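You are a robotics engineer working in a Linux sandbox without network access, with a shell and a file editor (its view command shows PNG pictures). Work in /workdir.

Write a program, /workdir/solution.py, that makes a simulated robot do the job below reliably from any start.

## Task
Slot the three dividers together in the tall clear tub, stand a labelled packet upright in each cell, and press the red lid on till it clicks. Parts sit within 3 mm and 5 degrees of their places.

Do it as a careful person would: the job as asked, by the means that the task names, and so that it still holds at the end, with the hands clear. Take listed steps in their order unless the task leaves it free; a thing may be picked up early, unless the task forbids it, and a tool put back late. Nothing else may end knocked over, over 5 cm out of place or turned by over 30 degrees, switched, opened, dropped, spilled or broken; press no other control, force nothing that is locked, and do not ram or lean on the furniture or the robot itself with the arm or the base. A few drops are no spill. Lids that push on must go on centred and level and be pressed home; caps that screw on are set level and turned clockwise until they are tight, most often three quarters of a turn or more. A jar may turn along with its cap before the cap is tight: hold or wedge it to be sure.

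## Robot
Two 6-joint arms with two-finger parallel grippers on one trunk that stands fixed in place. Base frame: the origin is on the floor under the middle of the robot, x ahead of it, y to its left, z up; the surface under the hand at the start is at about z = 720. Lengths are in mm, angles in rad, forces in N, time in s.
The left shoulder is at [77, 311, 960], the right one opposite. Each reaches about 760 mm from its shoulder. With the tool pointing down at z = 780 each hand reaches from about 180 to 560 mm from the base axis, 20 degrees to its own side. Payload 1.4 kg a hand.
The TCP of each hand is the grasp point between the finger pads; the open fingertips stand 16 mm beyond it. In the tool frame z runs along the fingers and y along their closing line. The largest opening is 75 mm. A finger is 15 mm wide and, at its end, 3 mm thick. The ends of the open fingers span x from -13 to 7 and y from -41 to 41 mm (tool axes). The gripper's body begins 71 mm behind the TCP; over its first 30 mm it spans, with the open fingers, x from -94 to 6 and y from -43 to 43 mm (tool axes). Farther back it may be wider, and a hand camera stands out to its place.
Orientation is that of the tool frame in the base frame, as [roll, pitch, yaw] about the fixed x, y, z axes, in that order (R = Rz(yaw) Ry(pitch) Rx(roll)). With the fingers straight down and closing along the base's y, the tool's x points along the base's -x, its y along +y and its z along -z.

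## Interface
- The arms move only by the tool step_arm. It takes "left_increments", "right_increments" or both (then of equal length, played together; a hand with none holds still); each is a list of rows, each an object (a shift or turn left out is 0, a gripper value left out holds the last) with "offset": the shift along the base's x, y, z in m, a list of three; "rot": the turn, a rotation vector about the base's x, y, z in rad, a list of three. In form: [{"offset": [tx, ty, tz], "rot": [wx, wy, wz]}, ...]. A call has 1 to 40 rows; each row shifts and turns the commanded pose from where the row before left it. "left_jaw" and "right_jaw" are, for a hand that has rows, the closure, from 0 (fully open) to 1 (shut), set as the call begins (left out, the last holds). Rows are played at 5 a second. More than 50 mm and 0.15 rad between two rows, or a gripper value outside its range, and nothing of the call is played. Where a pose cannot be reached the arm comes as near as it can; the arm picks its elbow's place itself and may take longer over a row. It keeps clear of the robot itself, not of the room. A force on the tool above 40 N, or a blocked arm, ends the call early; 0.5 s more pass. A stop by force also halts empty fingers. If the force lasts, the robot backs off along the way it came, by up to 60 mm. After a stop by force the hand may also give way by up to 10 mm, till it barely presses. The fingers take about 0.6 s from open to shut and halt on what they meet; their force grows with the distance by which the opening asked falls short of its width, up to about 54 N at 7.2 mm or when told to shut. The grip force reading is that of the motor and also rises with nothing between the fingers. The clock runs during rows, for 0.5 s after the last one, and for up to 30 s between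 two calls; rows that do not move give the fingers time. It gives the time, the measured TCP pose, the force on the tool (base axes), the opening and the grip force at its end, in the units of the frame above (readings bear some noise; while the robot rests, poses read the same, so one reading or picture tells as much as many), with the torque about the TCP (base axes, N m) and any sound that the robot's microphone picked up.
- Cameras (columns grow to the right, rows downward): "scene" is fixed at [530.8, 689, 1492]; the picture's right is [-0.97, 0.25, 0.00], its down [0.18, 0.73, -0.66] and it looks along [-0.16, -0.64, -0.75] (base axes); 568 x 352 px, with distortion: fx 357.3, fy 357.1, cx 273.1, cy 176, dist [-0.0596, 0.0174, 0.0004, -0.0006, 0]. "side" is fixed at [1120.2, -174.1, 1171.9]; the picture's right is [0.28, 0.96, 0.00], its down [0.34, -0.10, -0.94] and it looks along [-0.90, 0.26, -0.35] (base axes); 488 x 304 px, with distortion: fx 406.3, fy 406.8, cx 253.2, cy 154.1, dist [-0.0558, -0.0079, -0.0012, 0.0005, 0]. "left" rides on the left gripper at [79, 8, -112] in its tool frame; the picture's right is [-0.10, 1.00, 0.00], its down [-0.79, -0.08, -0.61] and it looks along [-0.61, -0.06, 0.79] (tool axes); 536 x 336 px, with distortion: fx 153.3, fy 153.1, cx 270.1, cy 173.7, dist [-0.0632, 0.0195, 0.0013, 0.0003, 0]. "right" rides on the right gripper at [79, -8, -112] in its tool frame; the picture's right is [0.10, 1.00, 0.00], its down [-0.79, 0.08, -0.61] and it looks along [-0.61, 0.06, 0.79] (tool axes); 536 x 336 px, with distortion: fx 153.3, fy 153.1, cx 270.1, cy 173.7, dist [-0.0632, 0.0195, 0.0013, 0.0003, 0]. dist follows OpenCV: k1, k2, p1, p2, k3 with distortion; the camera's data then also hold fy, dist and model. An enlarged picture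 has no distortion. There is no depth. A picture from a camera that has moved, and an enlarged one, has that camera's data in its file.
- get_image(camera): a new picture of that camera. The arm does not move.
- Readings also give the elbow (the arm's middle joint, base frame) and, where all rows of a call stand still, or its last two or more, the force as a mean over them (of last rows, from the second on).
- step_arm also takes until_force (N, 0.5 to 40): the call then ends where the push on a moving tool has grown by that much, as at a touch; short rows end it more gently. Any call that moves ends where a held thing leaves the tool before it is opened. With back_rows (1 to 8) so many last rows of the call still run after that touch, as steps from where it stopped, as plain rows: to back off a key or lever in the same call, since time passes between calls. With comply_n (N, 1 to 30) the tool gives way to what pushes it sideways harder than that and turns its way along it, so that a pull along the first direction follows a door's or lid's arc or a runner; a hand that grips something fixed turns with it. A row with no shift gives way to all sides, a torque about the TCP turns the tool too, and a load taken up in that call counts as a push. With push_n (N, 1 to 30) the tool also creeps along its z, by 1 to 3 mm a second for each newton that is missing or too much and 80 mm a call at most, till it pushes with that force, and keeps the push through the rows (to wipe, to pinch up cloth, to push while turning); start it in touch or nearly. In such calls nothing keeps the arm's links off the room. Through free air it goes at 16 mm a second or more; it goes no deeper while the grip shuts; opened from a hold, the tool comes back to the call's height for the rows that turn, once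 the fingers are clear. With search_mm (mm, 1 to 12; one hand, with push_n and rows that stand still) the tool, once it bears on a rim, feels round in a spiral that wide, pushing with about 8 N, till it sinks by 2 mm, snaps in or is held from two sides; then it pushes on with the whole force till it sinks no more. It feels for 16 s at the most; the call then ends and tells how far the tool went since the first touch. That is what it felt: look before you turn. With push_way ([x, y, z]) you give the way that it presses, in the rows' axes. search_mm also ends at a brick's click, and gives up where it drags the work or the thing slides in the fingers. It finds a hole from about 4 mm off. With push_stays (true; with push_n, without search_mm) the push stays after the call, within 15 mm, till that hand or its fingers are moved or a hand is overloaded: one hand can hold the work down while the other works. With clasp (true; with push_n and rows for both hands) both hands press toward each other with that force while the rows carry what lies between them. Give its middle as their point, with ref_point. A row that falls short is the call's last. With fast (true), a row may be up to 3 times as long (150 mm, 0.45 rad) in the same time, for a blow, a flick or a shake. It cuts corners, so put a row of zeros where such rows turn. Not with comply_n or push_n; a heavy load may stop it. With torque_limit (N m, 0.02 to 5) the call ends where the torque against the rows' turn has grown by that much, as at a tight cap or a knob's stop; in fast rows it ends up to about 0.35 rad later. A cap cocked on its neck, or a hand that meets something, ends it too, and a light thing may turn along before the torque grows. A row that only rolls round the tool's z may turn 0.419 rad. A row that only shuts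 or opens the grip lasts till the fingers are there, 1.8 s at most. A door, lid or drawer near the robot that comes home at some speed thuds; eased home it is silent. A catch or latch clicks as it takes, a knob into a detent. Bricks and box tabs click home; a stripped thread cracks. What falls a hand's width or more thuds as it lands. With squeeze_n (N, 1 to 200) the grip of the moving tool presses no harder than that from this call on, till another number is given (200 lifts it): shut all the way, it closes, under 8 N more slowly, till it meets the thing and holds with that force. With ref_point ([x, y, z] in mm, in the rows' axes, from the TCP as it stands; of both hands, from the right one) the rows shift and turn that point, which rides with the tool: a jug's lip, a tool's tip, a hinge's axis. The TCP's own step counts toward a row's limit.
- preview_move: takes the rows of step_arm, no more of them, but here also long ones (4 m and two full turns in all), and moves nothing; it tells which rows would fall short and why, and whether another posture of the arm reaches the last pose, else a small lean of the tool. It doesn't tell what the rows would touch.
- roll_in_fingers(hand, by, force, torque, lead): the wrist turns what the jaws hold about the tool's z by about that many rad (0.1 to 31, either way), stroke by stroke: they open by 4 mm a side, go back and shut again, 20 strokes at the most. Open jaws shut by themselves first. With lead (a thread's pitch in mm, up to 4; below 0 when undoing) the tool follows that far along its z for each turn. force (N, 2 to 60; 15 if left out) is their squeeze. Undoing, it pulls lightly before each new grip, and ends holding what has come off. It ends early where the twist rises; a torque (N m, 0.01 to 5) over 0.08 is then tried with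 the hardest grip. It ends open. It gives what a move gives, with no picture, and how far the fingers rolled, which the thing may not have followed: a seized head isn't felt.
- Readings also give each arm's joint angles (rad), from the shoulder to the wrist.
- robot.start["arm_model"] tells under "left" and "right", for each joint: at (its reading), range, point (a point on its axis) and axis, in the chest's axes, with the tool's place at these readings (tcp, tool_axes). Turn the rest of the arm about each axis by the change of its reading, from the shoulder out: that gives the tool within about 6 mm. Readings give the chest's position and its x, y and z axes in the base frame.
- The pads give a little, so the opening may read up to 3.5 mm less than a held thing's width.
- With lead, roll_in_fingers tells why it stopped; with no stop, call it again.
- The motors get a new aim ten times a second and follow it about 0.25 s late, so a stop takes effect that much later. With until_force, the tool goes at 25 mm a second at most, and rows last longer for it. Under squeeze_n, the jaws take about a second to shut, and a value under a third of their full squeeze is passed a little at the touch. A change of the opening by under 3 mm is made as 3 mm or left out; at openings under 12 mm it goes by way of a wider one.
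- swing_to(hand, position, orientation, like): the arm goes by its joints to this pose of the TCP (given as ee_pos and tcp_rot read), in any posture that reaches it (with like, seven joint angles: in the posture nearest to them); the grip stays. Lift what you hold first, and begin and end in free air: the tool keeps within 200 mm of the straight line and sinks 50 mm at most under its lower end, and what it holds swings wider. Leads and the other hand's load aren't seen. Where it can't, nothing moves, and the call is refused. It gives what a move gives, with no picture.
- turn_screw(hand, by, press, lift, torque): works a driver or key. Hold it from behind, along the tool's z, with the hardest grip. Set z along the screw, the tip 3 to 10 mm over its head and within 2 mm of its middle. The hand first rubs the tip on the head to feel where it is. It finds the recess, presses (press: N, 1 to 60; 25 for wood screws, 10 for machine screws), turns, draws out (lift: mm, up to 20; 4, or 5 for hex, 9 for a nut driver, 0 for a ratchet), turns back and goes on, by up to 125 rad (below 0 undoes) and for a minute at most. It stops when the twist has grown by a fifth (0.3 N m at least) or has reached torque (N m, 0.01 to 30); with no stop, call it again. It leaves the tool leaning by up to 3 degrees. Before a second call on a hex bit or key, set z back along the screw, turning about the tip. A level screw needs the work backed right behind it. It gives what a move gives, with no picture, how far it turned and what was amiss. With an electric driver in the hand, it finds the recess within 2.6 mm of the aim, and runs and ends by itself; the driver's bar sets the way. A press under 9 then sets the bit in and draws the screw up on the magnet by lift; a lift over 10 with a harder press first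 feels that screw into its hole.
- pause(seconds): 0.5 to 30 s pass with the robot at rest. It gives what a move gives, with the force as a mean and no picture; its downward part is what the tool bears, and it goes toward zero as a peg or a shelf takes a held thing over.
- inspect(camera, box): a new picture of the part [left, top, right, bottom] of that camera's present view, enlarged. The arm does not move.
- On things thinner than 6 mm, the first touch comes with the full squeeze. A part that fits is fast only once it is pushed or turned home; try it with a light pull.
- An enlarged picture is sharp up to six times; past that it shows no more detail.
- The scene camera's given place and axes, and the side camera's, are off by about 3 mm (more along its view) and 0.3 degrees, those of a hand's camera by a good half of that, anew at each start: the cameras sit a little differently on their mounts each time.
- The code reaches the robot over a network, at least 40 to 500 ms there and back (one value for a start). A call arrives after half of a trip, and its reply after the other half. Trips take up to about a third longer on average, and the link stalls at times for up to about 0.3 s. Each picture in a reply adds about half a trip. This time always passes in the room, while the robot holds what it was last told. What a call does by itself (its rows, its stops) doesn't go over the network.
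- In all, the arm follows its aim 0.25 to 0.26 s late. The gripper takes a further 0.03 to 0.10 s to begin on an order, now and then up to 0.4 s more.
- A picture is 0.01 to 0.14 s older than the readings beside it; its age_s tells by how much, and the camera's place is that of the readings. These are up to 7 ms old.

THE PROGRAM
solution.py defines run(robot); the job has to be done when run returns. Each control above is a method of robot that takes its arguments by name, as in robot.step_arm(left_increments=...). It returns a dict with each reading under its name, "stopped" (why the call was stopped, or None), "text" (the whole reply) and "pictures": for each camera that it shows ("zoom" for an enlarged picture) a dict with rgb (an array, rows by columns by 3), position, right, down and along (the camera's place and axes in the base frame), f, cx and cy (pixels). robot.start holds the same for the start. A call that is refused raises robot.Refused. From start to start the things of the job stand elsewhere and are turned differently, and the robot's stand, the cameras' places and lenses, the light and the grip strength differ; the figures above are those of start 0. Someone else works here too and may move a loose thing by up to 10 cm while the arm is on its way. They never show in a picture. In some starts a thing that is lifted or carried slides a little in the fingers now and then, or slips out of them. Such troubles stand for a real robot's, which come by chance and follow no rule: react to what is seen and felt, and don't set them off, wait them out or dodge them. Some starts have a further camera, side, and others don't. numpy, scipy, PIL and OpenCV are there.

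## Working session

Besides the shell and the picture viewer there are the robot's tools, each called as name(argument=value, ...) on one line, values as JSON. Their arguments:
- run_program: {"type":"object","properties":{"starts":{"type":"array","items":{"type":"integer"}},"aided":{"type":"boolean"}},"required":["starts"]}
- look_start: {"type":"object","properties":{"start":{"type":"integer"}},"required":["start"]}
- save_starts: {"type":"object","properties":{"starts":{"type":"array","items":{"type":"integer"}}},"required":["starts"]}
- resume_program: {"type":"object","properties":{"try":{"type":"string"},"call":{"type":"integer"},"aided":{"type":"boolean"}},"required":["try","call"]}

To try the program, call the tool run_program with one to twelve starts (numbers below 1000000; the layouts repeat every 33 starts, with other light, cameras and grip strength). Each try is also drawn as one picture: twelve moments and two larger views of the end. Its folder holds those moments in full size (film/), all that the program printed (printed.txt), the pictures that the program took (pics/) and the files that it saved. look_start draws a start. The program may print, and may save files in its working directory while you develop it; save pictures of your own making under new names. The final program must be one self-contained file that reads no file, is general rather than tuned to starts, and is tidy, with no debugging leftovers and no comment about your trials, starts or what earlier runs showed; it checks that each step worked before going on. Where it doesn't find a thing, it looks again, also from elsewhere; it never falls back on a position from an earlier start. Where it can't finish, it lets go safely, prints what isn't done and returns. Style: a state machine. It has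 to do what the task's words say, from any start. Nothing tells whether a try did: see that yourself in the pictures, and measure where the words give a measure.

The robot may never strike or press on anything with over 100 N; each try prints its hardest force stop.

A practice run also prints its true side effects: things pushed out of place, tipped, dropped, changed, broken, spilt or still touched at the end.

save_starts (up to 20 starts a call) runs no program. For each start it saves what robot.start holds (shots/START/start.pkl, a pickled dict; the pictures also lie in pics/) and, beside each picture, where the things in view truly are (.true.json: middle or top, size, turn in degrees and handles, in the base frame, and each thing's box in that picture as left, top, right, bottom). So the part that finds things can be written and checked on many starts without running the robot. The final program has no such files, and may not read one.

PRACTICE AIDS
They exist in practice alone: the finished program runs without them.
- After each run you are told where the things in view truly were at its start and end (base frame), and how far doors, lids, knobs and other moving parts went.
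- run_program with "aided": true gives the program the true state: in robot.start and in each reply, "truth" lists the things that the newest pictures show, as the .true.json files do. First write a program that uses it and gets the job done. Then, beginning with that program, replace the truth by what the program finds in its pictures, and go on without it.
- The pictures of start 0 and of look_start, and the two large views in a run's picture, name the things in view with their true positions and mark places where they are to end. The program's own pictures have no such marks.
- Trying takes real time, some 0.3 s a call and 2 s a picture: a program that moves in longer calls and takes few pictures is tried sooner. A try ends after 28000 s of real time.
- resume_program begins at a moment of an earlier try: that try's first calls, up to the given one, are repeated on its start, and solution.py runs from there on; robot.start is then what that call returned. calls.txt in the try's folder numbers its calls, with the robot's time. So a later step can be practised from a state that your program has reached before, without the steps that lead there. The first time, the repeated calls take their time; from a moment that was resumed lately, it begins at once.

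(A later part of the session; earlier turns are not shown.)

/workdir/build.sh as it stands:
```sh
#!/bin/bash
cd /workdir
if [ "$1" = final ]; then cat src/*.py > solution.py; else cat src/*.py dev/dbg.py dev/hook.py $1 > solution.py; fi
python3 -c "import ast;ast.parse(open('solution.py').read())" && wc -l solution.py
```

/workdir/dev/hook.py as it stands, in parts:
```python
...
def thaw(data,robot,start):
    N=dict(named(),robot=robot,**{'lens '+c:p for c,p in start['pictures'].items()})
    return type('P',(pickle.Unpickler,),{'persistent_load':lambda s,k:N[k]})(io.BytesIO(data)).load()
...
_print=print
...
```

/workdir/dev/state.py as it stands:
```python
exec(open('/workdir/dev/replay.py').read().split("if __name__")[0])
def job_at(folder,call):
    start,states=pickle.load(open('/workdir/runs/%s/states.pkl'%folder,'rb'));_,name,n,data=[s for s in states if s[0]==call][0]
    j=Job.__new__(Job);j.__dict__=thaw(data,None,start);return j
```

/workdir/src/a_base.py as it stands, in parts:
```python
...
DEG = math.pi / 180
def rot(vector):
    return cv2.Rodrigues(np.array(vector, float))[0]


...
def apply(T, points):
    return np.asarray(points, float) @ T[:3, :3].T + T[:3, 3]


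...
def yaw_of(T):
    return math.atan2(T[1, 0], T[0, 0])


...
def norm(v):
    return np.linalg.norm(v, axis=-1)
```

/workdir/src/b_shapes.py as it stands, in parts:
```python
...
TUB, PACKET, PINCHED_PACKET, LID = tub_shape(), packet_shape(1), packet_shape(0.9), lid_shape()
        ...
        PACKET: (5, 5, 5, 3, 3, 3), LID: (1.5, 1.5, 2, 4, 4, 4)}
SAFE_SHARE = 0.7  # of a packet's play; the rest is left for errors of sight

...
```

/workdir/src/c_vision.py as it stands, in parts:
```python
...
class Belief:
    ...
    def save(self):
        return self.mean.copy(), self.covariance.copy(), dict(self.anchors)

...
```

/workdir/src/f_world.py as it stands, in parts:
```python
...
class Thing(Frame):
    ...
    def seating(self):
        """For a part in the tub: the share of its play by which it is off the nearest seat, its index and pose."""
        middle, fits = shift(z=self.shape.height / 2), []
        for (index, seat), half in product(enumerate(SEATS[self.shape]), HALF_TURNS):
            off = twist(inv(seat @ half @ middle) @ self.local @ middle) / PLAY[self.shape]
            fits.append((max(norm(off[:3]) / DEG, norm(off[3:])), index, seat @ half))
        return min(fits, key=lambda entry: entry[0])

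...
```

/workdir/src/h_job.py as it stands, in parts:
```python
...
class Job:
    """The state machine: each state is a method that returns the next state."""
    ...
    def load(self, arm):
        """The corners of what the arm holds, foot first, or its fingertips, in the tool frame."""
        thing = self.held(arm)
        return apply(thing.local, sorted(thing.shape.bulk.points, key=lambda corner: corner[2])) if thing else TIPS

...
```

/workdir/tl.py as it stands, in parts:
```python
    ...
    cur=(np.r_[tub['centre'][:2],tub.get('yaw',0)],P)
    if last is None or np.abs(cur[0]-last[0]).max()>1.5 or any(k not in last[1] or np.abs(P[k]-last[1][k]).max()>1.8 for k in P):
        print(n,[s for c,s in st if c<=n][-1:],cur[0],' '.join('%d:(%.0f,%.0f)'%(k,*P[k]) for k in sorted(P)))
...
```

run_program(starts=[111,103,31,232,23,5], aided=true)

```text
start 111: the program ran to its end; ended at 1441 s after 1047 calls; force stops 0; side effects: none; picture: runs/033_start111/film.png
truly, at the start (base frame, mm): tall clear tub middle [549.0, -18.0, 770.0], turned -101.0 degrees; short divider middle [525.0, 149.0, 766.0], turned 2.0 degrees; long divider middle [524.0, 177.0, 766.0], turned 2.0 degrees; long divider middle [526.0, 121.0, 766.0], turned 2.0 degrees; yellow label packet middle [409.0, 129.0, 764.0], turned 169.0 degrees; yellow label packet middle [426.0, -136.0, 764.0], turned -12.0 degrees; yellow label packet middle [503.0, -172.0, 764.0], turned -136.0 degrees; yellow label packet middle [408.0, 56.0, 764.0], turned -101.0 degrees; yellow label packet middle [425.0, -211.0, 764.0], turned -12.0 degrees; yellow label packet middle [437.0, -31.0, 764.0], turned -72.0 degrees; red tub lid middle [581.0, 285.0, 738.0], turned -7.0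 degrees; divider rest middle [525.0, 149.0, 734.0], turned -88.0 degrees
truly, at the end (base frame, mm): tall clear tub middle [528.0, 16.0, 770.0], turned -167.0 degrees; short divider middle [528.0, 15.0, 756.0], turned -77.0 degrees; long divider middle [524.0, 34.0, 756.0], turned 13.0 degrees; long divider middle [533.0, -3.0, 756.0], turned 14.0 degrees; yellow label packet middle [553.0, 62.0, 768.0], turned -167.0 degrees; yellow label packet middle [563.0, 24.0, 768.0], turned 14.0 degrees; yellow label packet middle [492.0, 8.0, 768.0], turned -167.0 degrees; yellow label packet middle [571.0, -13.0, 768.0], turned -166.0 degrees; yellow label packet middle [503.0, -31.0, 768.0], turned 14.0 degrees; yellow label packet middle [486.0, 44.0, 768.0], turned 13.0 degrees; red tub lid middle [528.0, 16.0, 827.0], turned 14.0 degrees; divider rest middle [525.0, 149.0, 734.0], turned -88.0 degrees
truly, parts that move: kitchen scale tare button slides from 0 (shut) to 2 (open) mm: -0 at the start, -0 to -0 on the way, -0 at the end
JUDGED short divider [0.15 0.  ] seat 0 tries 1
INJECT unseat
JUDGED short divider [0.2 0. ] seat 0 tries 2
JUDGED long divider [0.07 1.  ] seat 1 tries 1
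INJECT unseat
JUDGED long divider [0.17 1.  ] seat 1 tries 2
JUDGED long divider [0.2 0. ] seat 0 tries 1
INJECT unseat
JUDGED long divider [0.22 0.  ] seat 0 tries 2
INJECT bias [2.  2.8 0. ]
JUDGED packet [1.13 1.  ] seat None tries 1
JUDGED packet [0.74 1.  ] seat None tries 2
JUDGED packet [0.56 1.  ] seat 1 tries 3
INJECT bias [ 0.1 -2.6  0. ]
JUDGED packet [0.14 0.  ] seat 0 tries 1
INJECT bias [ 0.1 -2.1  0. ]
JUDGED packet [0.57 2.  ] seat 2 tries 1
INJECT bias [-1.6  2.4  0. ]
JUDGED packet [1.48 5.  ] seat None tries 1
JUDGED packet [0.58 5.  ] seat 5 tries 2
INJECT bias [-2.4 -3.3  0. ]
JUDGED packet [1.16 4.  ] seat None tries 1
JUDGED packet [0.25 4.  ] seat 4 tries 2
INJECT bias [1.  2.7 0. ]
JUDGED packet [1.11 3.  ] seat None tries 1
JUDGED packet [0.54 3.  ] seat 3 tries 2
JUDGED lid [0.41 0.  ] seat 0 tries 1
INJECT unseat
JUDGED lid [0.4 0. ] seat 0 tries 2
PRESS c1024 1718s
   TEXT 1038 heard: snap
JUDGED lid [0.33 0.  ] seat 0 tries 2
Done: three dividers and six packets are in the tub, and the lid has clicked home.
END c1047 1772s

start 103: the program ran to its end; ended at 1119 s after 848 calls; force stops 0; side effects: none; picture: runs/033_start103/film.png
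truly, at the start (base frame, mm): tall clear tub middle [483.0, -111.0, 770.0], turned -176.0 degrees; short divider middle [513.0, 35.0, 766.0], turned -15.0 degrees; long divider middle [521.0, 62.0, 766.0], turned -15.0 degrees; long divider middle [506.0, 8.0, 766.0], turned -15.0 degrees; yellow label packet middle [353.0, -233.0, 764.0], turned -72.0 degrees; yellow label packet middle [373.0, -331.0, 764.0], turned 77.0 degrees; yellow label packet middle [361.0, -125.0, 764.0], turned 62.0 degrees; yellow label packet middle [429.0, -240.0, 764.0], turned -135.0 degrees; yellow label packet middle [524.0, -264.0, 764.0], turned 123.0 degrees; yellow label packet middle [442.0, -318.0, 764.0], turned 32.0 degrees; red tub lid middle [465.0, 206.0, 736.0], turned -113.0 degrees; divider rest middle [513.0, 35.0, 734.0], turned -105.0 degrees; small zip bag middle [630.0, 142.0, 722.0]; small zip bag middle [632.0, 32.0, 722.0]; small zip bag middle [635.0, 252.0, 722.0]
truly, at the end (base frame, mm): tall clear tub middle [475.0, -111.0, 770.0], turned -175.0 degrees; short divider middle [475.0, -112.0, 756.0], turned 95.0 degrees; long divider middle [473.0, -92.0, 756.0], turned 5.0 degrees; long divider middle [477.0, -130.0, 756.0], turned 5.0 degrees; yellow label packet middle [512.0, -108.0, 768.0], turned -176.0 degrees; yellow label packet middle [436.0, -76.0, 768.0], turned 5.0 degrees; yellow label packet middle [512.0, -148.0, 768.0], turned 5.0 degrees; yellow label packet middle [442.0, -153.0, 768.0], turned -175.0 degrees; yellow label packet middle [507.0, -70.0, 768.0], turned -175.0 degrees; yellow label packet middle [438.0, -115.0, 768.0], turned 5.0 degrees; red tub lid middle [475.0, -111.0, 827.0], turned -176.0 degrees
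truly, parts that move: kitchen scale tare button slides from 0 (shut) to 2 (open) mm: -0 at the start, -0 to -0 on the way, -0 at the end
JUDGED short divider [0.11 0.  ] seat 0 tries 1
JUDGED long divider [0.21 0.  ] seat 0 tries 1
JUDGED long divider [0.22 1.  ] seat 1 tries 1
INJECT bias [2.  2.8 0. ]
JUDGED packet [1.01 1.  ] seat None tries 1
JUDGED packet [0.36 1.  ] seat 1 tries 2
INJECT bias [ 0.1 -2.6  0. ]
JUDGED packet [0.87 4.  ] seat None tries 1
JUDGED packet [0.45 4.  ] seat 4 tries 2
INJECT bias [ 0.1 -2.1  0. ]
JUDGED packet [0.92 0.  ] seat None tries 1
JUDGED packet [0.1 0. ] seat 0 tries 2
INJECT bias [-1.6  2.4  0. ]
JUDGED packet [1.44 2.  ] seat None tries 1
JUDGED packet [0.12 2.  ] seat 2 tries 2
INJECT bias [-2.4 -3.3  0. ]
JUDGED packet [1.41 3.  ] seat None tries 1
JUDGED packet [0.57 3.  ] seat 3 tries 2
INJECT bias [1.  2.7 0. ]
JUDGED packet [1.3 5. ] seat None tries 1
JUDGED packet [0.14 5.  ] seat 5 tries 2
JUDGED lid [0.43 0.  ] seat 0 tries 1
PRESS c826 1334s
   TEXT 839 heard: snap
JUDGED lid [0.41 0.  ] seat 0 tries 1
Done: three dividers and six packets are in the tub, and the lid has clicked home.
END c848 1382s

start 31: the program ran to its end; ended at 1351 s after 876 calls; force stops 0; side effects: none; picture: runs/033_start31/film.png
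truly, at the start (base frame, mm): tall clear tub middle [486.0, -95.0, 770.0], turned -92.0 degrees; short divider middle [554.0, 78.0, 766.0], turned -3.0 degrees; long divider middle [556.0, 106.0, 766.0], turned -3.0 degrees; long divider middle [553.0, 50.0, 766.0], turned -3.0 degrees; yellow label packet middle [465.0, -228.0, 764.0], turned 168.0 degrees; yellow label packet middle [469.0, -322.0, 764.0], turned -65.0 degrees; yellow label packet middle [356.0, -180.0, 764.0], turned -7.0 degrees; yellow label packet middle [415.0, -317.0, 764.0], turned 91.0 degrees; yellow label packet middle [606.0, -92.0, 764.0], turned -71.0 degrees; yellow label packet middle [347.0, -338.0, 764.0], turned 96.0 degrees; red tub lid middle [475.0, 267.0, 736.0], turned 9.0 degrees; divider rest middle [554.0, 78.0, 734.0], turned -93.0 degrees; small zip bag middle [630.0, 142.0, 722.0]; small zip bag middle [632.0, 32.0, 722.0]; small zip bag middle [635.0, 252.0, 722.0]
truly, at the end (base frame, mm): tall clear tub middle [406.0, -63.0, 770.0], turned -90.0 degrees; short divider middle [406.0, -63.0, 756.0], turned 0.0 degrees; long divider middle [426.0, -64.0, 756.0], turned -90.0 degrees; long divider middle [387.0, -64.0, 756.0], turned -90.0 degrees; yellow label packet middle [444.0, -100.0, 768.0], turned -89.0 degrees; yellow label packet middle [365.0, -98.0, 768.0], turned 89.0 degrees; yellow label packet middle [406.0, -28.0, 768.0], turned 90.0 degrees; yellow label packet middle [366.0, -27.0, 768.0], turned 90.0 degrees; yellow label packet middle [405.0, -98.0, 768.0], turned -91.0 degrees; yellow label packet middle [445.0, -28.0, 768.0], turned -90.0 degrees; red tub lid middle [406.0, -63.0, 827.0], turned -90.0 degrees
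truly, parts that move: kitchen scale tare button slides from 0 (shut) to 2 (open) mm: -0 at the start, -0 to -0 on the way, -0 at the end
JUDGED short divider [0.26 0.  ] seat 0 tries 1
JUDGED long divider [0.25 0.  ] seat 0 tries 1
JUDGED long divider [0.2 1. ] seat 1 tries 1
INJECT bias [2.  2.8 0. ]
JUDGED packet [1.11 4.  ] seat None tries 1
JUDGED packet [0.25 4.  ] seat 4 tries 2
INJECT bias [ 0.1 -2.6  0. ]
JUDGED packet [1.03 0.  ] seat None tries 1
JUDGED packet [0.29 0.  ] seat 0 tries 2
INJECT bias [ 0.1 -2.1  0. ]
JUDGED packet [0.96 2.  ] seat None tries 1
JUDGED packet [0.5 2. ] seat 2 tries 2
INJECT bias [-1.6  2.4  0. ]
JUDGED packet [1.13 5.  ] seat None tries 1
JUDGED packet [0.27 5.  ] seat 5 tries 2
INJECT bias [-2.4 -3.3  0. ]
JUDGED packet [1.47 3.  ] seat None tries 1
JUDGED packet [0.23 3.  ] seat 3 tries 2
INJECT bias [1.  2.7 0. ]
JUDGED packet [0.73 1.  ] seat None tries 1
JUDGED packet [0.3 1. ] seat 1 tries 2
JUDGED lid [0.39 0.  ] seat 0 tries 1
PRESS c857 1523s
   TEXT 868 heard: snap
JUDGED lid [0.35 0.  ] seat 0 tries 1
Done: three dividers and six packets are in the tub, and the lid has clicked home.
END c876 1564s

start 232: the program ran to its end; ended at 1291 s after 938 calls; force stops 0; side effects: none; picture: runs/033_start232/film.png
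truly, at the start (base frame, mm): tall clear tub middle [318.0, -206.0, 770.0], turned -67.0 degrees; short divider middle [371.0, -33.0, 766.0], turned -7.0 degrees; long divider middle [374.0, -5.0, 766.0], turned -7.0 degrees; long divider middle [368.0, -61.0, 766.0], turned -7.0 degrees; yellow label packet middle [363.0, -406.0, 764.0], turned -73.0 degrees; yellow label packet middle [519.0, -166.0, 764.0], turned -91.0 degrees; yellow label packet middle [424.0, -361.0, 764.0], turned -109.0 degrees; yellow label packet middle [261.0, -371.0, 764.0], turned 74.0 degrees; yellow label packet middle [438.0, -264.0, 764.0], turned -83.0 degrees; yellow label packet middle [469.0, -447.0, 764.0], turned 136.0 degrees; red tub lid middle [402.0, 136.0, 736.0], turned -122.0 degrees; divider rest middle [371.0, -33.0, 734.0], turned -97.0 degrees; small zip bag middle [532.0, -68.0, 722.0]; small zip bag middle [530.0, 42.0, 722.0]; small zip bag middle [535.0, 152.0, 722.0]; flour scoop middle [550.0, -330.0, 736.0], turned -86.0 degrees
truly, at the end (base frame, mm): tall clear tub middle [321.0, -207.0, 770.0], turned -67.0 degrees; short divider middle [321.0, -207.0, 756.0], turned 23.0 degrees; long divider middle [340.0, -199.0, 756.0], turned -67.0 degrees; long divider middle [303.0, -215.0, 756.0], turned -67.0 degrees; yellow label packet middle [335.0, -240.0, 768.0], turned -67.0 degrees; yellow label packet middle [307.0, -174.0, 768.0], turned -66.0 degrees; yellow label packet middle [343.0, -159.0, 768.0], turned 114.0 degrees; yellow label packet middle [298.0, -255.0, 768.0], turned 113.0 degrees; yellow label packet middle [271.0, -188.0, 768.0], turned 114.0 degrees; yellow label packet middle [373.0, -223.0, 768.0], turned -66.0 degrees;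 red tub lid middle [321.0, -207.0, 827.0], turned 113.0 degrees; flour scoop middle [550.0, -330.0, 736.0], turned -86.0 degrees; clear tub middle [601.0, 439.0, 747.0], turned -90.0 degrees; small zip bag middle [535.0, 152.0, 722.0]; divider rest middle [371.0, -33.0, 734.0], turned -97.0 degrees
truly, parts that move: kitchen scale tare button slides from 0 (shut) to 2 (open) mm: -0 at the start, -0 to -0 on the way, -0 at the end
JUDGED short divider [0.23 0.  ] seat 0 tries 1
INJECT unseat
JUDGED short divider [0.22 0.  ] seat 0 tries 2
JUDGED long divider [0.15 0.  ] seat 0 tries 1
INJECT unseat
JUDGED long divider [0.11 0.  ] seat 0 tries 2
JUDGED long divider [0.14 1.  ] seat 1 tries 1
INJECT unseat
JUDGED long divider [0.13 1.  ] seat 1 tries 2
INJECT bias [2.  2.8 0. ]
JUDGED packet [1.21 1.  ] seat None tries 1
JUDGED packet [0.19 1.  ] seat 1 tries 2
INJECT bias [ 0.1 -2.6  0. ]
JUDGED packet [1.23 4.  ] seat None tries 1
JUDGED packet [0.06 4.  ] seat 4 tries 2
INJECT bias [ 0.1 -2.1  0. ]
JUDGED packet [0.69 0.  ] seat 0 tries 1
INJECT bias [-1.6  2.4  0. ]
JUDGED packet [0.81 2.  ] seat None tries 1
JUDGED packet [0.15 2.  ] seat 2 tries 2
INJECT bias [-2.4 -3.3  0. ]
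JUDGED packet [1.26 3.  ] seat None tries 1
JUDGED packet [0.11 3.  ] seat 3 tries 2
INJECT bias [1.  2.7 0. ]
JUDGED packet [1.12 5.  ] seat None tries 1
JUDGED packet [0.41 5.  ] seat 5 tries 2
JUDGED lid [0.46 0.  ] seat 0 tries 1
INJECT unseat
JUDGED lid [0.49 0.  ] seat 0 tries 2
PRESS c921 1554s
   TEXT 929 heard: snap
JUDGED lid [0.4 0. ] seat 0 tries 2
Done: three dividers and six packets are in the tub, and the lid has clicked home.
END c938 1583s

start 23: the program ran to its end; ended at 1226 s after 853 calls; force stops 0; side effects: none; picture: runs/033_start23/film.png
truly, at the start (base frame, mm): tall clear tub middle [515.0, -189.0, 770.0], turned -99.0 degrees; short divider middle [476.0, -49.0, 766.0], turned -3.0 degrees; long divider middle [478.0, -21.0, 766.0], turned -3.0 degrees; long divider middle [475.0, -77.0, 766.0], turned -3.0 degrees; yellow label packet middle [396.0, -315.0, 764.0], turned -28.0 degrees; yellow label packet middle [414.0, -414.0, 764.0], turned -135.0 degrees; yellow label packet middle [396.0, -150.0, 764.0], turned 159.0 degrees; yellow label packet middle [495.0, -409.0, 764.0], turned 47.0 degrees; yellow label packet middle [606.0, -417.0, 764.0], turned 92.0 degrees; yellow label packet middle [597.0, -333.0, 764.0], turned -8.0 degrees; red tub lid middle [556.0, 140.0, 737.0], turned 144.0 degrees
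truly, at the end (base frame, mm): tall clear tub middle [506.0, -190.0, 770.0], turned -99.0 degrees; short divider middle [506.0, -190.0, 756.0], turned -9.0 degrees; long divider middle [525.0, -192.0, 756.0], turned 81.0 degrees; long divider middle [487.0, -186.0, 756.0], turned 81.0 degrees; yellow label packet middle [500.0, -224.0, 768.0], turned 82.0 degrees; yellow label packet middle [465.0, -218.0, 768.0], turned -99.0 degrees; yellow label packet middle [473.0, -148.0, 768.0], turned -99.0 degrees; yellow label packet middle [511.0, -153.0, 768.0], turned 82.0 degrees; yellow label packet middle [540.0, -230.0, 768.0], turned -99.0 degrees; yellow label packet middle [551.0, -159.0, 768.0], turned 82.0 degrees; red tub lid middle [506.0, -190.0, 827.0], turned -99.0 degrees
truly, parts that move: kitchen scale tare button slides from 0 (shut) to 2 (open) mm: -0 at the start, -0 to -0 on the way, -0 at the end
JUDGED short divider [0.11 0.  ] seat 0 tries 1
JUDGED long divider [0.15 1.  ] seat 1 tries 1
JUDGED long divider [0.22 0.  ] seat 0 tries 1
INJECT bias [2.  2.8 0. ]
JUDGED packet [1.35 1.  ] seat None tries 1
JUDGED packet [0.26 1.  ] seat 1 tries 2
INJECT bias [ 0.1 -2.6  0. ]
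JUDGED packet [1.22 4.  ] seat None tries 1
JUDGED packet [0.28 4.  ] seat 4 tries 2
INJECT bias [ 0.1 -2.1  0. ]
JUDGED packet [0.66 2.  ] seat 2 tries 1
INJECT bias [-1.6  2.4  0. ]
JUDGED packet [0.86 5.  ] seat None tries 1
JUDGED packet [0.2 5. ] seat 5 tries 2
INJECT bias [-2.4 -3.3  0. ]
JUDGED packet [1.67 3.  ] seat None tries 1
JUDGED packet [0.09 3.  ] seat 3 tries 2
INJECT bias [1.  2.7 0. ]
JUDGED packet [0.9 0. ] seat None tries 1
JUDGED packet [0.22 0.  ] seat 0 tries 2
JUDGED lid [0.56 0.  ] seat 0 tries 2
PRESS c837 1391s
   TEXT 845 heard: snap
JUDGED lid [0.52 0.  ] seat 0 tries 2
Done: three dividers and six packets are in the tub, and the lid has clicked home.
END c853 1419s

start 5: the program ran to its end; ended at 1208 s after 967 calls; force stops 0; side effects: none; picture: runs/033_start5/film.png
truly, at the start (base frame, mm): tall clear tub middle [423.0, -42.0, 770.0], turned 0.0 degrees; short divider middle [461.0, 98.0, 766.0], turned 2.0 degrees; long divider middle [460.0, 126.0, 766.0], turned 2.0 degrees; long divider middle [462.0, 70.0, 766.0], turned 2.0 degrees; yellow label packet middle [351.0, 121.0, 764.0], turned -89.0 degrees; yellow label packet middle [535.0, -69.0, 764.0], turned 97.0 degrees; yellow label packet middle [393.0, -269.0, 764.0], turned 33.0 degrees; yellow label packet middle [497.0, -267.0, 764.0], turned -11.0 degrees; yellow label packet middle [583.0, 22.0, 765.0], turned -110.0 degrees; yellow label packet middle [489.0, -177.0, 764.0], turned -122.0 degrees; red tub lid middle [440.0, 250.0, 736.0], turned 90.0 degrees; divider rest middle [461.0, 98.0, 734.0], turned -88.0 degrees; flour scoop middle [650.0, -180.0, 736.0], turned -86.0 degrees; small zip bag middle [630.0, 192.0, 722.0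]; small zip bag middle [632.0, 82.0, 722.0]
truly, at the end (base frame, mm): tall clear tub middle [418.0, -40.0, 770.0], turned 0.0 degrees; short divider middle [419.0, -40.0, 756.0], turned -90.0 degrees; long divider middle [418.0, -20.0, 756.0], turned 0.0 degrees; long divider middle [419.0, -60.0, 756.0], turned 0.0 degrees; yellow label packet middle [383.0, -1.0, 768.0], turned -2.0 degrees; yellow label packet middle [457.0, -2.0, 768.0], turned -1.0 degrees; yellow label packet middle [383.0, -41.0, 768.0], turned 0.0 degrees; yellow label packet middle [453.0, -79.0, 768.0], turned -1.0 degrees; yellow label packet middle [455.0, -39.0, 768.0], turned 179.0 degrees; yellow label packet middle [382.0, -80.0, 768.0], turned 179.0 degrees; red tub lid middle [418.0, -40.0, 827.0], turned 0.0 degrees; divider rest middle [461.0, 98.0, 734.0], turned -89.0 degrees
truly, parts that move: kitchen scale tare button slides from 0 (shut) to 2 (open) mm: -0 at the start, -0 to -0 on the way, -0 at the end
JUDGED short divider [0.14 0.  ] seat 0 tries 1
INJECT unseat
JUDGED short divider [0.09 0.  ] seat 0 tries 2
JUDGED long divider [0.25 1.  ] seat 1 tries 1
INJECT unseat
JUDGED long divider [0.12 1.  ] seat 1 tries 2
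JUDGED long divider [0.07 0.  ] seat 0 tries 1
INJECT unseat
JUDGED long divider [0.06 0.  ] seat 0 tries 2
INJECT bias [2.  2.8 0. ]
JUDGED packet [0.95 1.  ] seat None tries 1
JUDGED packet [0.17 1.  ] seat 1 tries 2
INJECT bias [ 0.1 -2.6  0. ]
JUDGED packet [1.14 0.  ] seat None tries 1
JUDGED packet [0.4 0. ] seat 0 tries 2
INJECT bias [ 0.1 -2.1  0. ]
JUDGED packet [0.89 2.  ] seat None tries 1
JUDGED packet [0.23 2.  ] seat 2 tries 2
INJECT bias [-1.6  2.4  0. ]
JUDGED packet [0.65 3.  ] seat 3 tries 1
INJECT bias [-2.4 -3.3  0. ]
JUDGED packet [1.09 5.  ] seat None tries 1
JUDGED packet [0.5 5. ] seat 5 tries 2
INJECT bias [1.  2.7 0. ]
JUDGED packet [0.58 4.  ] seat 4 tries 1
JUDGED lid [0.45 0.  ] seat 0 tries 1
INJECT unseat
JUDGED lid [0.39 0.  ] seat 0 tries 2
PRESS c950 1459s
   TEXT 958 heard: snap
JUDGED lid [0.31 0.  ] seat 0 tries 2
Done: three dividers and six packets are in the tub, and the lid has clicked home.
END c967 1489s
```

```bash
cd /workdir && python3 truth.py 033; ./build.sh final; awk 'length>120{print FILENAME": "FNR": "length}' solution.py; python3 -m pyflakes solution.py 2>&1 | head; cp solution.py old/final_b.py; cat src/c_vision.py
```

```text
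033_start103  1.4 0.7 2.1 0.6 0.7 1.6
033_start111  1.0 0.1 1.6 1.5 0.7 2.0
033_start23  1.0 3.2<<yellow label packet [-1.3 -2.9] dz 0.0 tilt 0>> 0.2 1.4 1.5 1.7
033_start232  0.2 0.2 0.2 1.3 1.4 2.6
033_start31  1.5 2.5 0.4 1.4 1.7 0.4
033_start5  0.4 3.0<<yellow label packet [ 2.9 -1. ] dz 0.0 tilt 0>> 1.1 1.1 1.3 1.2
36 mean [-0.   -0.06] std [1.03 1.04]
1651 solution.py
python3.13: No module named pyflakes


# ---------------------------------------------------------------- what is believed of poses

def doubt(spread, pivot=(0, 0, 0)):
    """Covariance of a pose that may turn about pivot and shift by spread (deg, mm, in its own axes)."""
    root = np.diag(np.repeat(spread, 6 // len(spread)) * np.repeat([DEG, 1], 3))
    root[3:, :3] = np.cross(pivot, root[:3, :3]).T
    return root @ root.T


class Belief:
    """One Gaussian over the errors of all things, cameras and arms."""

    def __init__(self):
        self.mean, self.covariance, self.anchors = np.zeros(0), np.zeros((0, 0)), {}

    def extend(self, covariance):
        span = slice(len(self.mean), len(self.mean) + len(covariance))
        self.mean = np.r_[self.mean, np.zeros(len(covariance))]
        self.covariance = block_diag(self.covariance, covariance)
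        return span

    def fade(self, span, keep, fresh):
        """Keeps that share of what is known of some errors, and adds fresh doubt."""
        self.mean[span] *= keep
        self.covariance[span] *= keep
        self.covariance[:, span] *= keep
        self.covariance[span, span] += fresh

    def confine(self, H, sigma):
        """Takes in that H times the errors is within about sigma of its mean."""
        shared = H @ self.covariance
        self.covariance -= shared.T @ np.linalg.solve(shared @ H.T + np.diag(np.square(sigma)), shared)

    def save(self):
        return self.mean.copy(), self.covariance.copy(), dict(self.anchors)

    def restore(self, saved):
        self.mean, self.covariance, self.anchors = (part.copy() for part in saved)


class Frame:
    """An uncertain pose that rides on a parent frame, or on the robot's base."""

    basis = np.eye(6)

    def __init__(self, belief, T, spread, parent=None):
        self.belief, self.span = belief, belief.extend(np.zeros((6, 6)))
        self.put(T, doubt(spread), parent)

    def put(self, local, covariance, parent=None):
        self.belief.anchors[self] = parent, local
        self.belief.fade(self.span, 0, covariance)

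    def loosen(self, covariance):
        self.belief.fade(self.span, 1, covariance)

    @property
    def parent(self):
        return self.belief.anchors[self][0]

    @property
    def local(self):
        return self.belief.anchors[self][1] @ untwist(self.belief.mean[self.span])

    @property
    def T(self):
        return self.parent.T @ self.local if self.parent else self.local


def motion(frame, into):
    """The matrix that turns a change of the belief into the frame's twist, in the axes of into."""
    M = np.zeros((6, len(frame.belief.mean)))
    while frame:
        A = inv(into) @ frame.T
        spin, slide = A[:3, :3] @ frame.basis.reshape(2, 3, -1)
        M[:, frame.span] = np.r_[spin, slide + np.cross(A[:3, 3], spin.T).T]
        frame = frame.parent
    return M


# ---------------------------------------------------------------- outlines in pictures

def camera_pose(picture):
    axes = np.array([picture["right"], picture["down"], picture["along"]]).T
    return pose(Rotation.from_matrix(axes).as_matrix(), picture["position"])


class View:
    """An enlarged picture and the frame of the camera that took it."""

    def __init__(self, picture, camera):
        self.rgb, self.camera = np.asarray(picture["rgb"]), camera
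        self.last = np.array(self.rgb.shape[1::-1], np.float32) - 1
        self.f, self.centre = float(picture["f"]), np.array([picture["cx"], picture["cy"]], np.float32) - 0.5
        self.cache = {}

    def pixels(self, points):
        return points[..., :2] * (self.f / np.maximum(points[..., 2:], 1)) + self.centre

    def inside(self, pixels):
        within = (pixels > 3) & (pixels < self.last - 3)
        return within[..., 0] & within[..., 1]

    def drift(self, points, directions):
        """How far the points' pixels go along the directions for a twist in the camera's frame."""
        depth = points[:, 2:]
        push = np.c_[directions, -(directions * points[:, :2] / depth).sum(1)] * self.f / depth
        return np.c_[np.cross(points, push), push]

    def channel(self, name):
        if name not in self.cache:
            r, g, b = cv2.split(cv2.GaussianBlur(self.rgb.astype(np.float32), (0, 0), 0.7))
            self.cache[name] = {"pale": 0.45 * g + 0.55 * b, "red": r - np.maximum(g, b),
                                "yellow": np.minimum(r, g) - b}[name]
        return self.cache[name]

    def sample(self, name, pixels):
        flat = pixels.reshape(len(pixels), -1, 2).astype(np.float32)
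        values = cv2.remap(self.channel(name), flat, None, cv2.INTER_LINEAR, borderMode=cv2.BORDER_REPLICATE)
        return values.reshape(pixels.shape[:-1])

    def responses(self, shape, reach):
        """For 24 directions, how clearly (of 127) the shape's channel falls that way near each pixel."""
        key = shape.channel, shape.contrast, reach
        if key in self.cache:
            return self.cache[key]
        if reach:
            disc = cv2.getStructuringElement(cv2.MORPH_ELLIPSE, (2 * reach + 1,) * 2)
            maps = [cv2.dilate(m, disc) for m in self.responses(shape, 0).view(np.uint8)]
            maps = [cv2.blur(m, (2 * reach - 1,) * 2).view(np.int8) - cv2.blur(m, (61, 61)).view(np.int8) for m in maps]
        else:
            y, x = np.mgrid[-5:6, -5:6]
            maps = []
            for a in np.arange(12) * math.pi / 12:
                across, along = x * math.cos(a) + y * math.sin(a), y * math.cos(a) - x * math.sin(a)
                kernel = -across * np.exp(-across ** 2 / 1.6 - along ** 2 / 40)
                kernel[np.abs(kernel) < 0.15] = 0
                maps.append(cv2.filter2D(self.channel(shape.channel), -1, kernel / kernel.clip(0).sum()))
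            maps = np.array(maps + [-m for m in maps])
            maps = 127 * (maps / shape.contrast).clip(0, 1) * (maps > 0.8 * maps.max(0))
        self.cache[key] = maps = np.array(maps, np.int8)
        maps[:, [0, -1]] = maps[:, :, [0, -1]] = 0
        return maps

    def score(self, shape, columns, rows, run, normal, reach):
        """How much of an outline lies near edges, beyond chance, for each of many sets of its pixels."""
        maps = self.responses(shape, reach)
        way = np.round(np.arctan2(normal[:, 1], normal[:, 0]) / (math.pi / 12)).astype(np.int32) % 24
        u, v = ((p + 0.5).clip(0, last).astype(np.int32) for p, last in zip((columns, rows), self.last))
        return maps.take((way * maps.shape[1] + v) * maps.shape[2] + u) @ (worth(run) / 127).astype(np.float32)


CHANCE = 0.25  # the share of a wrongly placed outline that still meets edges


def worth(run):
    """How much pieces of outline count, by their length in the picture."""
    return (norm(run) / 4).clip(0, 1)


class Sighting:
    """A thing in a view. Screens are (solids, frame) that may stand in the way."""

    def __init__(self, view, thing, screens=()):
        self.view, self.thing, self.screens = view, thing, list(screens)
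        self.shape, self.unhidden = thing.form, thing.form.edges
        self.length = self.matched = 0.0

    def cull(self):
        """Keeps the pieces of edge that nothing hides."""
        shape, eye, T = self.shape, self.view.camera.T[:3, 3], self.thing.T
        keep = np.ones(len(shape.edges), bool)
        for solids, frame in [(shape.opaque, self.thing)] + self.screens:
            S = inv(frame.T)
            keep &= ~hidden(solids, apply(S, eye), apply(S @ T, shape.edges[:, 0]), -0.3 if frame is self.thing else 1)
        self.unhidden = shape.edges[keep]

    def outline(self, most=None):
        """The pieces of outline in sight: place before the camera, pixel, half run and outward normal."""
        view, T = self.view, inv(self.view.camera.T) @ self.thing.T
        facing = np.einsum("nfk,nk->nf", self.unhidden[:, 2:], self.unhidden[:, 0] - inv(T)[:3, 3])
        edges = self.unhidden[facing[:, 0] * facing[:, 1] < 0]
        middle, half, first, second = moved(T, edges[::1 + len(edges) // most] if most else edges).transpose(1, 0, 2)
        pixel = view.pixels(middle)
        run = (view.pixels(middle + half) - view.pixels(middle - half)) / 2
        normal = run[:, ::-1] * [1, -1] / (norm(run)[:, None] + 1e-9)
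        normal *= np.sign(((view.pixels(middle + 0.1 * (first + second)) - pixel) * normal).sum(1))[:, None]
        keep = (middle[:, 2] > 15) & (norm(run) > 0.4)
        return middle[keep], pixel[keep], run[keep], normal[keep]

    def motion(self):
        C = self.view.camera.T
        return motion(self.thing, C) - motion(self.view.camera, C)

    def measure(self, reach):
        """Looks across the outline for edges: drift, offset (px) and weight of each piece."""
        outline = self.outline()
        place, pixel, run, normal = (part[self.view.inside(outline[1])] for part in outline)
        self.length, self.matched = worth(run).sum(), 0.0
        if not len(place):
            return np.zeros((0, 6)), np.zeros(0), np.zeros(0)
        steps = np.arange(-math.ceil(2 * reach) - 2, math.ceil(2 * reach) + 2.1, 0.5)
        grid = (pixel[:, None, None] + steps[:, None, None] * normal[:, None, None]
                + np.linspace(-0.85, 0.85, 7)[:, None] * run[:, None, None])
        profile = self.view.sample(self.shape.channel, grid)
        falls = profile[:, :-4] - profile[:, 4:]
        fall, steps = falls.mean(2) - 0.5 * falls.std(2), steps[3:-3]
        before, here, after = fall[:, :-2], fall[:, 1:-1], fall[:, 2:]
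        clear = np.where((here >= before) & (here > after), here.clip(0) / self.shape.contrast, 0) ** 2
        clear = clear / (clear + 0.3)
        best = np.arange(len(place)), (clear * np.exp(-0.5 * (steps / reach) ** 2)).argmax(1)
        bend = np.minimum(before[best] - 2 * here[best] + after[best], -1e-6)
        offset = steps[best[1]] + (0.25 * (before[best] - after[best]) / bend).clip(-0.25, 0.25)
        weight = worth(run) * clear[best]
        self.matched = weight @ np.exp(-0.5 * (offset / 1.5) ** 2)
        return self.view.drift(place, normal), offset, weight / (1 + (offset / reach) ** 2) ** 2


def support(sightings):
    """The share of the outlines that was found on edges."""
    return sum(s.matched for s in sightings) / (sum(s.length for s in sightings) + 3)


def merit(sightings):
    return sum(s.matched - CHANCE * s.length for s in sightings)


def fit(belief, sightings, start=0.0, reaches=(6, 4, 3, 2, 1.5, 1.2)):
    """Updates the belief so that the outlines lie on edges; returns its squared surprise at that."""
    if not sightings:
        return 0.0
    prior, P = belief.mean, belief.covariance
    belief.mean = prior + start
    for s in sightings:
        s.cull()
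    motions = [s.motion() for s in sightings]
    values, vectors = np.linalg.eigh(np.concatenate(motions) @ P @ np.concatenate(motions).T)
    root = P @ np.concatenate(motions).T @ (vectors[:, values > 1e-10] / np.sqrt(values[values > 1e-10]))
    for reach in reaches:
        drifts, offsets, weights = zip(*(s.measure(reach) for s in sightings))
        J = np.concatenate([d @ (M @ root) for d, M in zip(drifts, motions)])
        offset = np.concatenate([o + d @ (M @ (belief.mean - prior)) for o, d, M in zip(offsets, drifts, motions)])
        w = weight = np.concatenate(weights) / max(1.0, reach / 2) ** 2
        for _ in range(4):
            remaining = np.linalg.inv(np.eye(J.shape[1]) + (J.T * w) @ J)
            step = remaining @ (J.T @ (w * offset))
            w = weight / (1 + ((offset - J @ step) / (0.5 * reach)) ** 2)
        belief.mean = prior + root @ step
    belief.covariance = P - root @ (np.eye(len(step)) - remaining) @ root.T
    for s in sightings:
        s.measure(reaches[-1])
    return step @ step


def guesses(belief, sightings, count=3):
    """Changes of the belief, drawn from its own spread, that bring the outlines nearest to edges."""
    values, vectors = np.linalg.eigh(belief.covariance)
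    root, tests = vectors * np.sqrt(values.clip(0)), []
    for s in sightings:
        s.cull()
        place, pixel, run, normal = s.outline(90)
        if len(place):
            drift = np.stack([s.view.drift(place, np.tile(axis, (len(place), 1))) for axis in np.eye(2)], 1)
            tests.append((s, pixel, run, normal, drift @ (s.motion() @ root)))
    if not tests:
        return []
    stacked = np.concatenate([test[-1] for test in tests])
    _, strength, ways = np.linalg.svd(stacked.reshape(-1, len(root)) / math.sqrt(len(stacked)), full_matrices=False)
    ways, strength = ways[strength > 0.7], strength[strength > 0.7]
    if norm(strength) < 2:
        return []
    random, best, scale = np.random.default_rng(0), np.zeros((1, len(ways))), 1.3
    for draws in (int(np.clip(20 * strength @ strength, 1500, 20000)), 60, 60):
        tried = (best + scale * random.normal(size=(draws, *best.shape))).reshape(-1, len(ways)).astype(np.float32)
        reach, total = int(np.clip(scale * norm(strength) / 8, 1, 3)) * 2, -0.05 * (tried ** 2).sum(1)
        for s, pixel, run, normal, drift in tests:
            moves = tried @ np.ascontiguousarray((drift @ ways.T).transpose(1, 2, 0), np.float32)
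            total += s.view.score(s.shape, *(moves + pixel.T[:, None].astype(np.float32)), run, normal, reach)
        best, scale = distinct(tried[np.argsort(-total)], strength, 0.3 * scale * norm(strength), 25), scale / 2.5
    return distinct(best, strength, 4, count) @ ways @ root.T


def distinct(rows, scale, apart, count):
    """The first rows that lie that far apart."""
    kept = []
    while len(rows) and len(kept) < count:
        kept.append(rows[0])
        rows = rows[norm((rows - rows[0]) * scale) > apart]
    return np.array(kept)


def match(belief, sightings):
    """Fits the outlines from several beginnings and keeps the best fit."""
    prior, results = belief.save(), []
    for start in [0.0, *guesses(belief, sightings)]:
        surprise = fit(belief, sightings, start)
        results.append((merit(sightings) - 0.1 * surprise, belief.mean - prior[0]))
        belief.restore(prior)
    return fit(belief, sightings, max(results, key=lambda result: result[0])[1], (2, 1.5, 1.2))
```

```bash
cd /workdir && ls runs | cut -c1-3 | uniq -c | tail -14 | tr '\n' ' '; cat > t16.py <<'EOF'
"""believed vs true packet offsets in the tub frame"""
import os;os.environ['OMP_NUM_THREADS']=os.environ['OPENBLAS_NUM_THREADS']='1'
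exec(open('dev/state.py').read())
A=[]
FIX=('tall clear tub','short divider','long divider')
for d in sorted(sum([glob.glob('runs/%s*'%a) for a in sys.argv[1:]],[])):
    if not os.path.exists(d+'/states.pkl'): continue
    start,S=pickle.load(open(d+'/states.pkl','rb'))
    if not start.get('truth'): continue
    log=pickle.load(open(d+'/log.pkl','rb'))
    for a,s in zip(S,S[1:]):
        if (a[1],s[1])!=('check','choose'): continue
        try: j=Job.__new__(Job);j.__dict__=thaw(s[3],None,start)
        except Exception as e: break
        w=j.world;t=j.plan.thing
        if t.parent is not w.tub or t.shape is not PACKET: continue
        T={(u['name'],tuple(u['centre'])):u for e in log[a[0]+1:s[0]+1] if e for u in e[2].get('truth') or []}.values()
        F=[u for u in T if u['name'] in FIX]
        if len(F)<2: continue
        c=np.mean([u['centre'][:2] for u in F if u['name']!='long divider' or sum(v['name']=='long divider' for v in F)==2],0);y0=yaw_of(w.tub.T)/DEG
        y=(y0+np.mean([(u['yaw']-y0+45)%90-45 for u in F]))*DEG;R=rot((0,0,-y))[:2,:2]
        b=apply(t.local,(0,0,44))[:2];seat=t.seating()[2][:2,3]
        p=min((R@(np.array(u['centre'][:2])-c) for u in T if 'packet' in u['name']),key=lambda p:norm(p-b))
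        sg=np.where(seat<0,-1,1);A.append((*((b-seat)*sg),*((p-seat)*sg),t.seating()[0],abs(seat[1])>1))
        if norm(p-b)>1.3: _print(d[5:],s[0],seat,'believed',b-seat,'true',p-seat)
A=np.array(A);E=A[:,2:4]-A[:,:2];_print(len(A),'true-believed mean',E.mean(0),'std',E.std(0),'outer',E[A[:,5]>0].mean(0),E[A[:,5]>0].std(0));np.save('pk2.npy',A)
EOF
timeout 550 python3 t16.py 033 032 028 027 026
```

```text
      1 020      10 021       1 022      12 023      10 024       3 025      12 026       8 027       1 028      12 029      12 030       1 031       6 032       6 033 026_start109 457 [-35.75 -39.  ] believed [-0.59 -1.36] true [ 0.79 -1.82]
032_start25 628 [-35.75  39.  ] believed [ 0.19 -2.59] true [ 1.38 -1.85]
032_start25 677 [-35.75  39.  ] believed [0.05 0.36] true [1.12 1.13]
033_start23 594 [ 35.75 -39.  ] believed [-3.51 -3.57] true [-1.94 -3.48]
222 true-believed mean [0.02 0.06] std [0.53 0.39] outer [0.01 0.08] [0.55 0.39]
```

```bash
cd /workdir && sed -i 's/max()>1.8 for/max()>float(sys.argv[2]) for/' tl.py && for s in 23 5; do echo == $s; python3 tl.py runs/033_start$s 0.7 | tail -14; done
```

```text
== 23
632 ['INSERT'] [ 507. -190.  -99.] 0:(-1,-0) 1:(-1,-1) 2:(-2,3) 3:(-1,2) 4:(-0,-0)
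633 ['INSERT'] [ 507. -190.  -99.] 0:(-1,-0) 1:(-1,-1) 2:(-2,-0) 3:(-1,2) 4:(-0,-0)
634 ['INSERT'] [ 507. -190.  -99.] 0:(-1,-0) 1:(-1,-1) 2:(-1,-0) 3:(-1,2) 4:(-0,-0)
637 ['WITHDRAW'] [ 507. -190.  -99.] 0:(-1,-0) 1:(-1,-1) 2:(-1,1) 3:(-1,2) 4:(-0,-0)
688 ['WITHDRAW'] [ 507. -190.  -99.] 0:(-1,-0) 1:(-1,-1) 2:(-1,1) 3:(-1,2) 4:(-0,-0) 5:(-1,-2)
713 ['LIFT'] [ 507. -190.  -99.] 0:(-1,-0) 1:(-1,-1) 2:(-1,1) 3:(-1,2) 4:(-0,-0) 5:(-1,-5)
714 ['LIFT'] [ 507. -190.  -99.] 0:(-1,-0) 1:(-1,-1) 2:(-1,-0) 3:(-1,2) 4:(-0,-0)
736 ['INSERT'] [ 507. -190.  -99.] 0:(-1,-0) 1:(-1,-1) 2:(-1,-0) 3:(-1,2) 4:(-0,-0) 5:(-0,-2)
737 ['INSERT'] [ 507. -190.  -99.] 0:(-1,-0) 1:(-1,-1) 2:(-1,-0) 3:(-1,2) 4:(-0,-0) 5:(-1,-0)
741 ['WITHDRAW'] [ 507. -190.  -99.] 0:(-1,-0) 1:(-1,-1) 2:(-1,-0) 3:(-1,2) 4:(-0,-0) 5:(-2,1)
828 ['INSERT'] [ 506. -190.  -99.] 0:(-1,-0) 1:(-2,-1) 2:(-2,1) 3:(-2,3) 4:(-1,0) 5:(-2,2)
830 ['INSERT'] [ 506. -190.  -99.] 0:(-1,-0) 1:(-2,0) 2:(-2,1) 3:(-2,3) 4:(-1,0) 5:(-2,2)
832 ['WITHDRAW'] [ 507. -189.  -99.] 0:(-0,-1) 1:(-1,-1) 2:(-1,-0) 3:(-1,2) 4:(-0,-0) 5:(-1,1)
845 ['WITHDRAW'] [ 506. -190.  -99.] 0:(-1,-0) 1:(-2,-1) 2:(-2,1) 3:(-2,3) 4:(-1,-1) 5:(-2,1)
== 5
601 ['INSERT'] [419. -41.   0.] 0:(-0,0) 1:(1,0) 2:(1,-2)
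606 ['WITHDRAW'] [419. -41.   0.] 0:(-0,0) 1:(1,0) 2:(-0,-2)
649 ['INSERT'] [419. -41.   0.] 0:(-0,0) 1:(1,0) 2:(1,1)
653 ['WITHDRAW'] [419. -41.   0.] 0:(-0,0) 1:(1,0) 2:(-0,1)
695 ['INSERT'] [419. -41.   0.] 0:(-0,0) 1:(1,0) 2:(-0,1) 3:(-1,1)
742 ['INSERT'] [419. -41.   0.] 0:(-0,0) 1:(1,0) 2:(-0,1) 3:(-1,1) 5:(-3,-4)
743 ['INSERT'] [419. -41.   0.] 0:(-0,0) 1:(1,0) 2:(-0,1) 3:(-1,1) 5:(-1,-2)
746 ['INSERT'] [419. -41.   0.] 0:(-0,0) 1:(1,0) 2:(-0,1) 3:(-1,1) 5:(-4,-4)
757 ['WITHDRAW'] [419. -41.   0.] 0:(-0,0) 1:(1,0) 2:(-0,1) 3:(-1,1) 5:(-1,-3)
779 ['LIFT'] [419. -41.   0.] 0:(-0,0) 1:(1,0) 2:(-0,1) 3:(-1,1) 5:(-1,-2)
808 ['WITHDRAW'] [419. -41.   0.] 0:(-0,0) 1:(1,0) 2:(-0,1) 3:(-1,1) 5:(2,0)
850 ['INSERT'] [419. -41.   0.] 0:(-0,0) 1:(1,0) 2:(-0,1) 3:(-1,1) 4:(1,2) 5:(2,0)
898 ['INSERT'] [419. -40.   0.] 0:(-1,-1) 1:(-0,-1) 2:(-0,0) 3:(-2,1) 4:(0,1) 5:(2,-1)
941 ['INSERT'] [418. -40.   0.] 0:(-0,-1) 1:(1,-1) 2:(1,0) 3:(-1,0) 4:(1,1) 5:(3,-1)
```

```bash
cd /workdir && sed -i 's/^SAFE_SHARE = 0.7 /SAFE_SHARE = 0.6 /' src/b_shapes.py && grep -n "^SAFE_SHARE" src/b_shapes.py && ./build.sh final && awk 'length>120{print FILENAME": "FNR": "length}' solution.py; cp solution.py old/final_b.py; grep -n "truth\|pickle\|open(\|Dev\.\|INJECT" solution.py
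```

```text
157:SAFE_SHARE = 0.6  # of a packet's play; the rest is left for errors of sight
1651 solution.py
```

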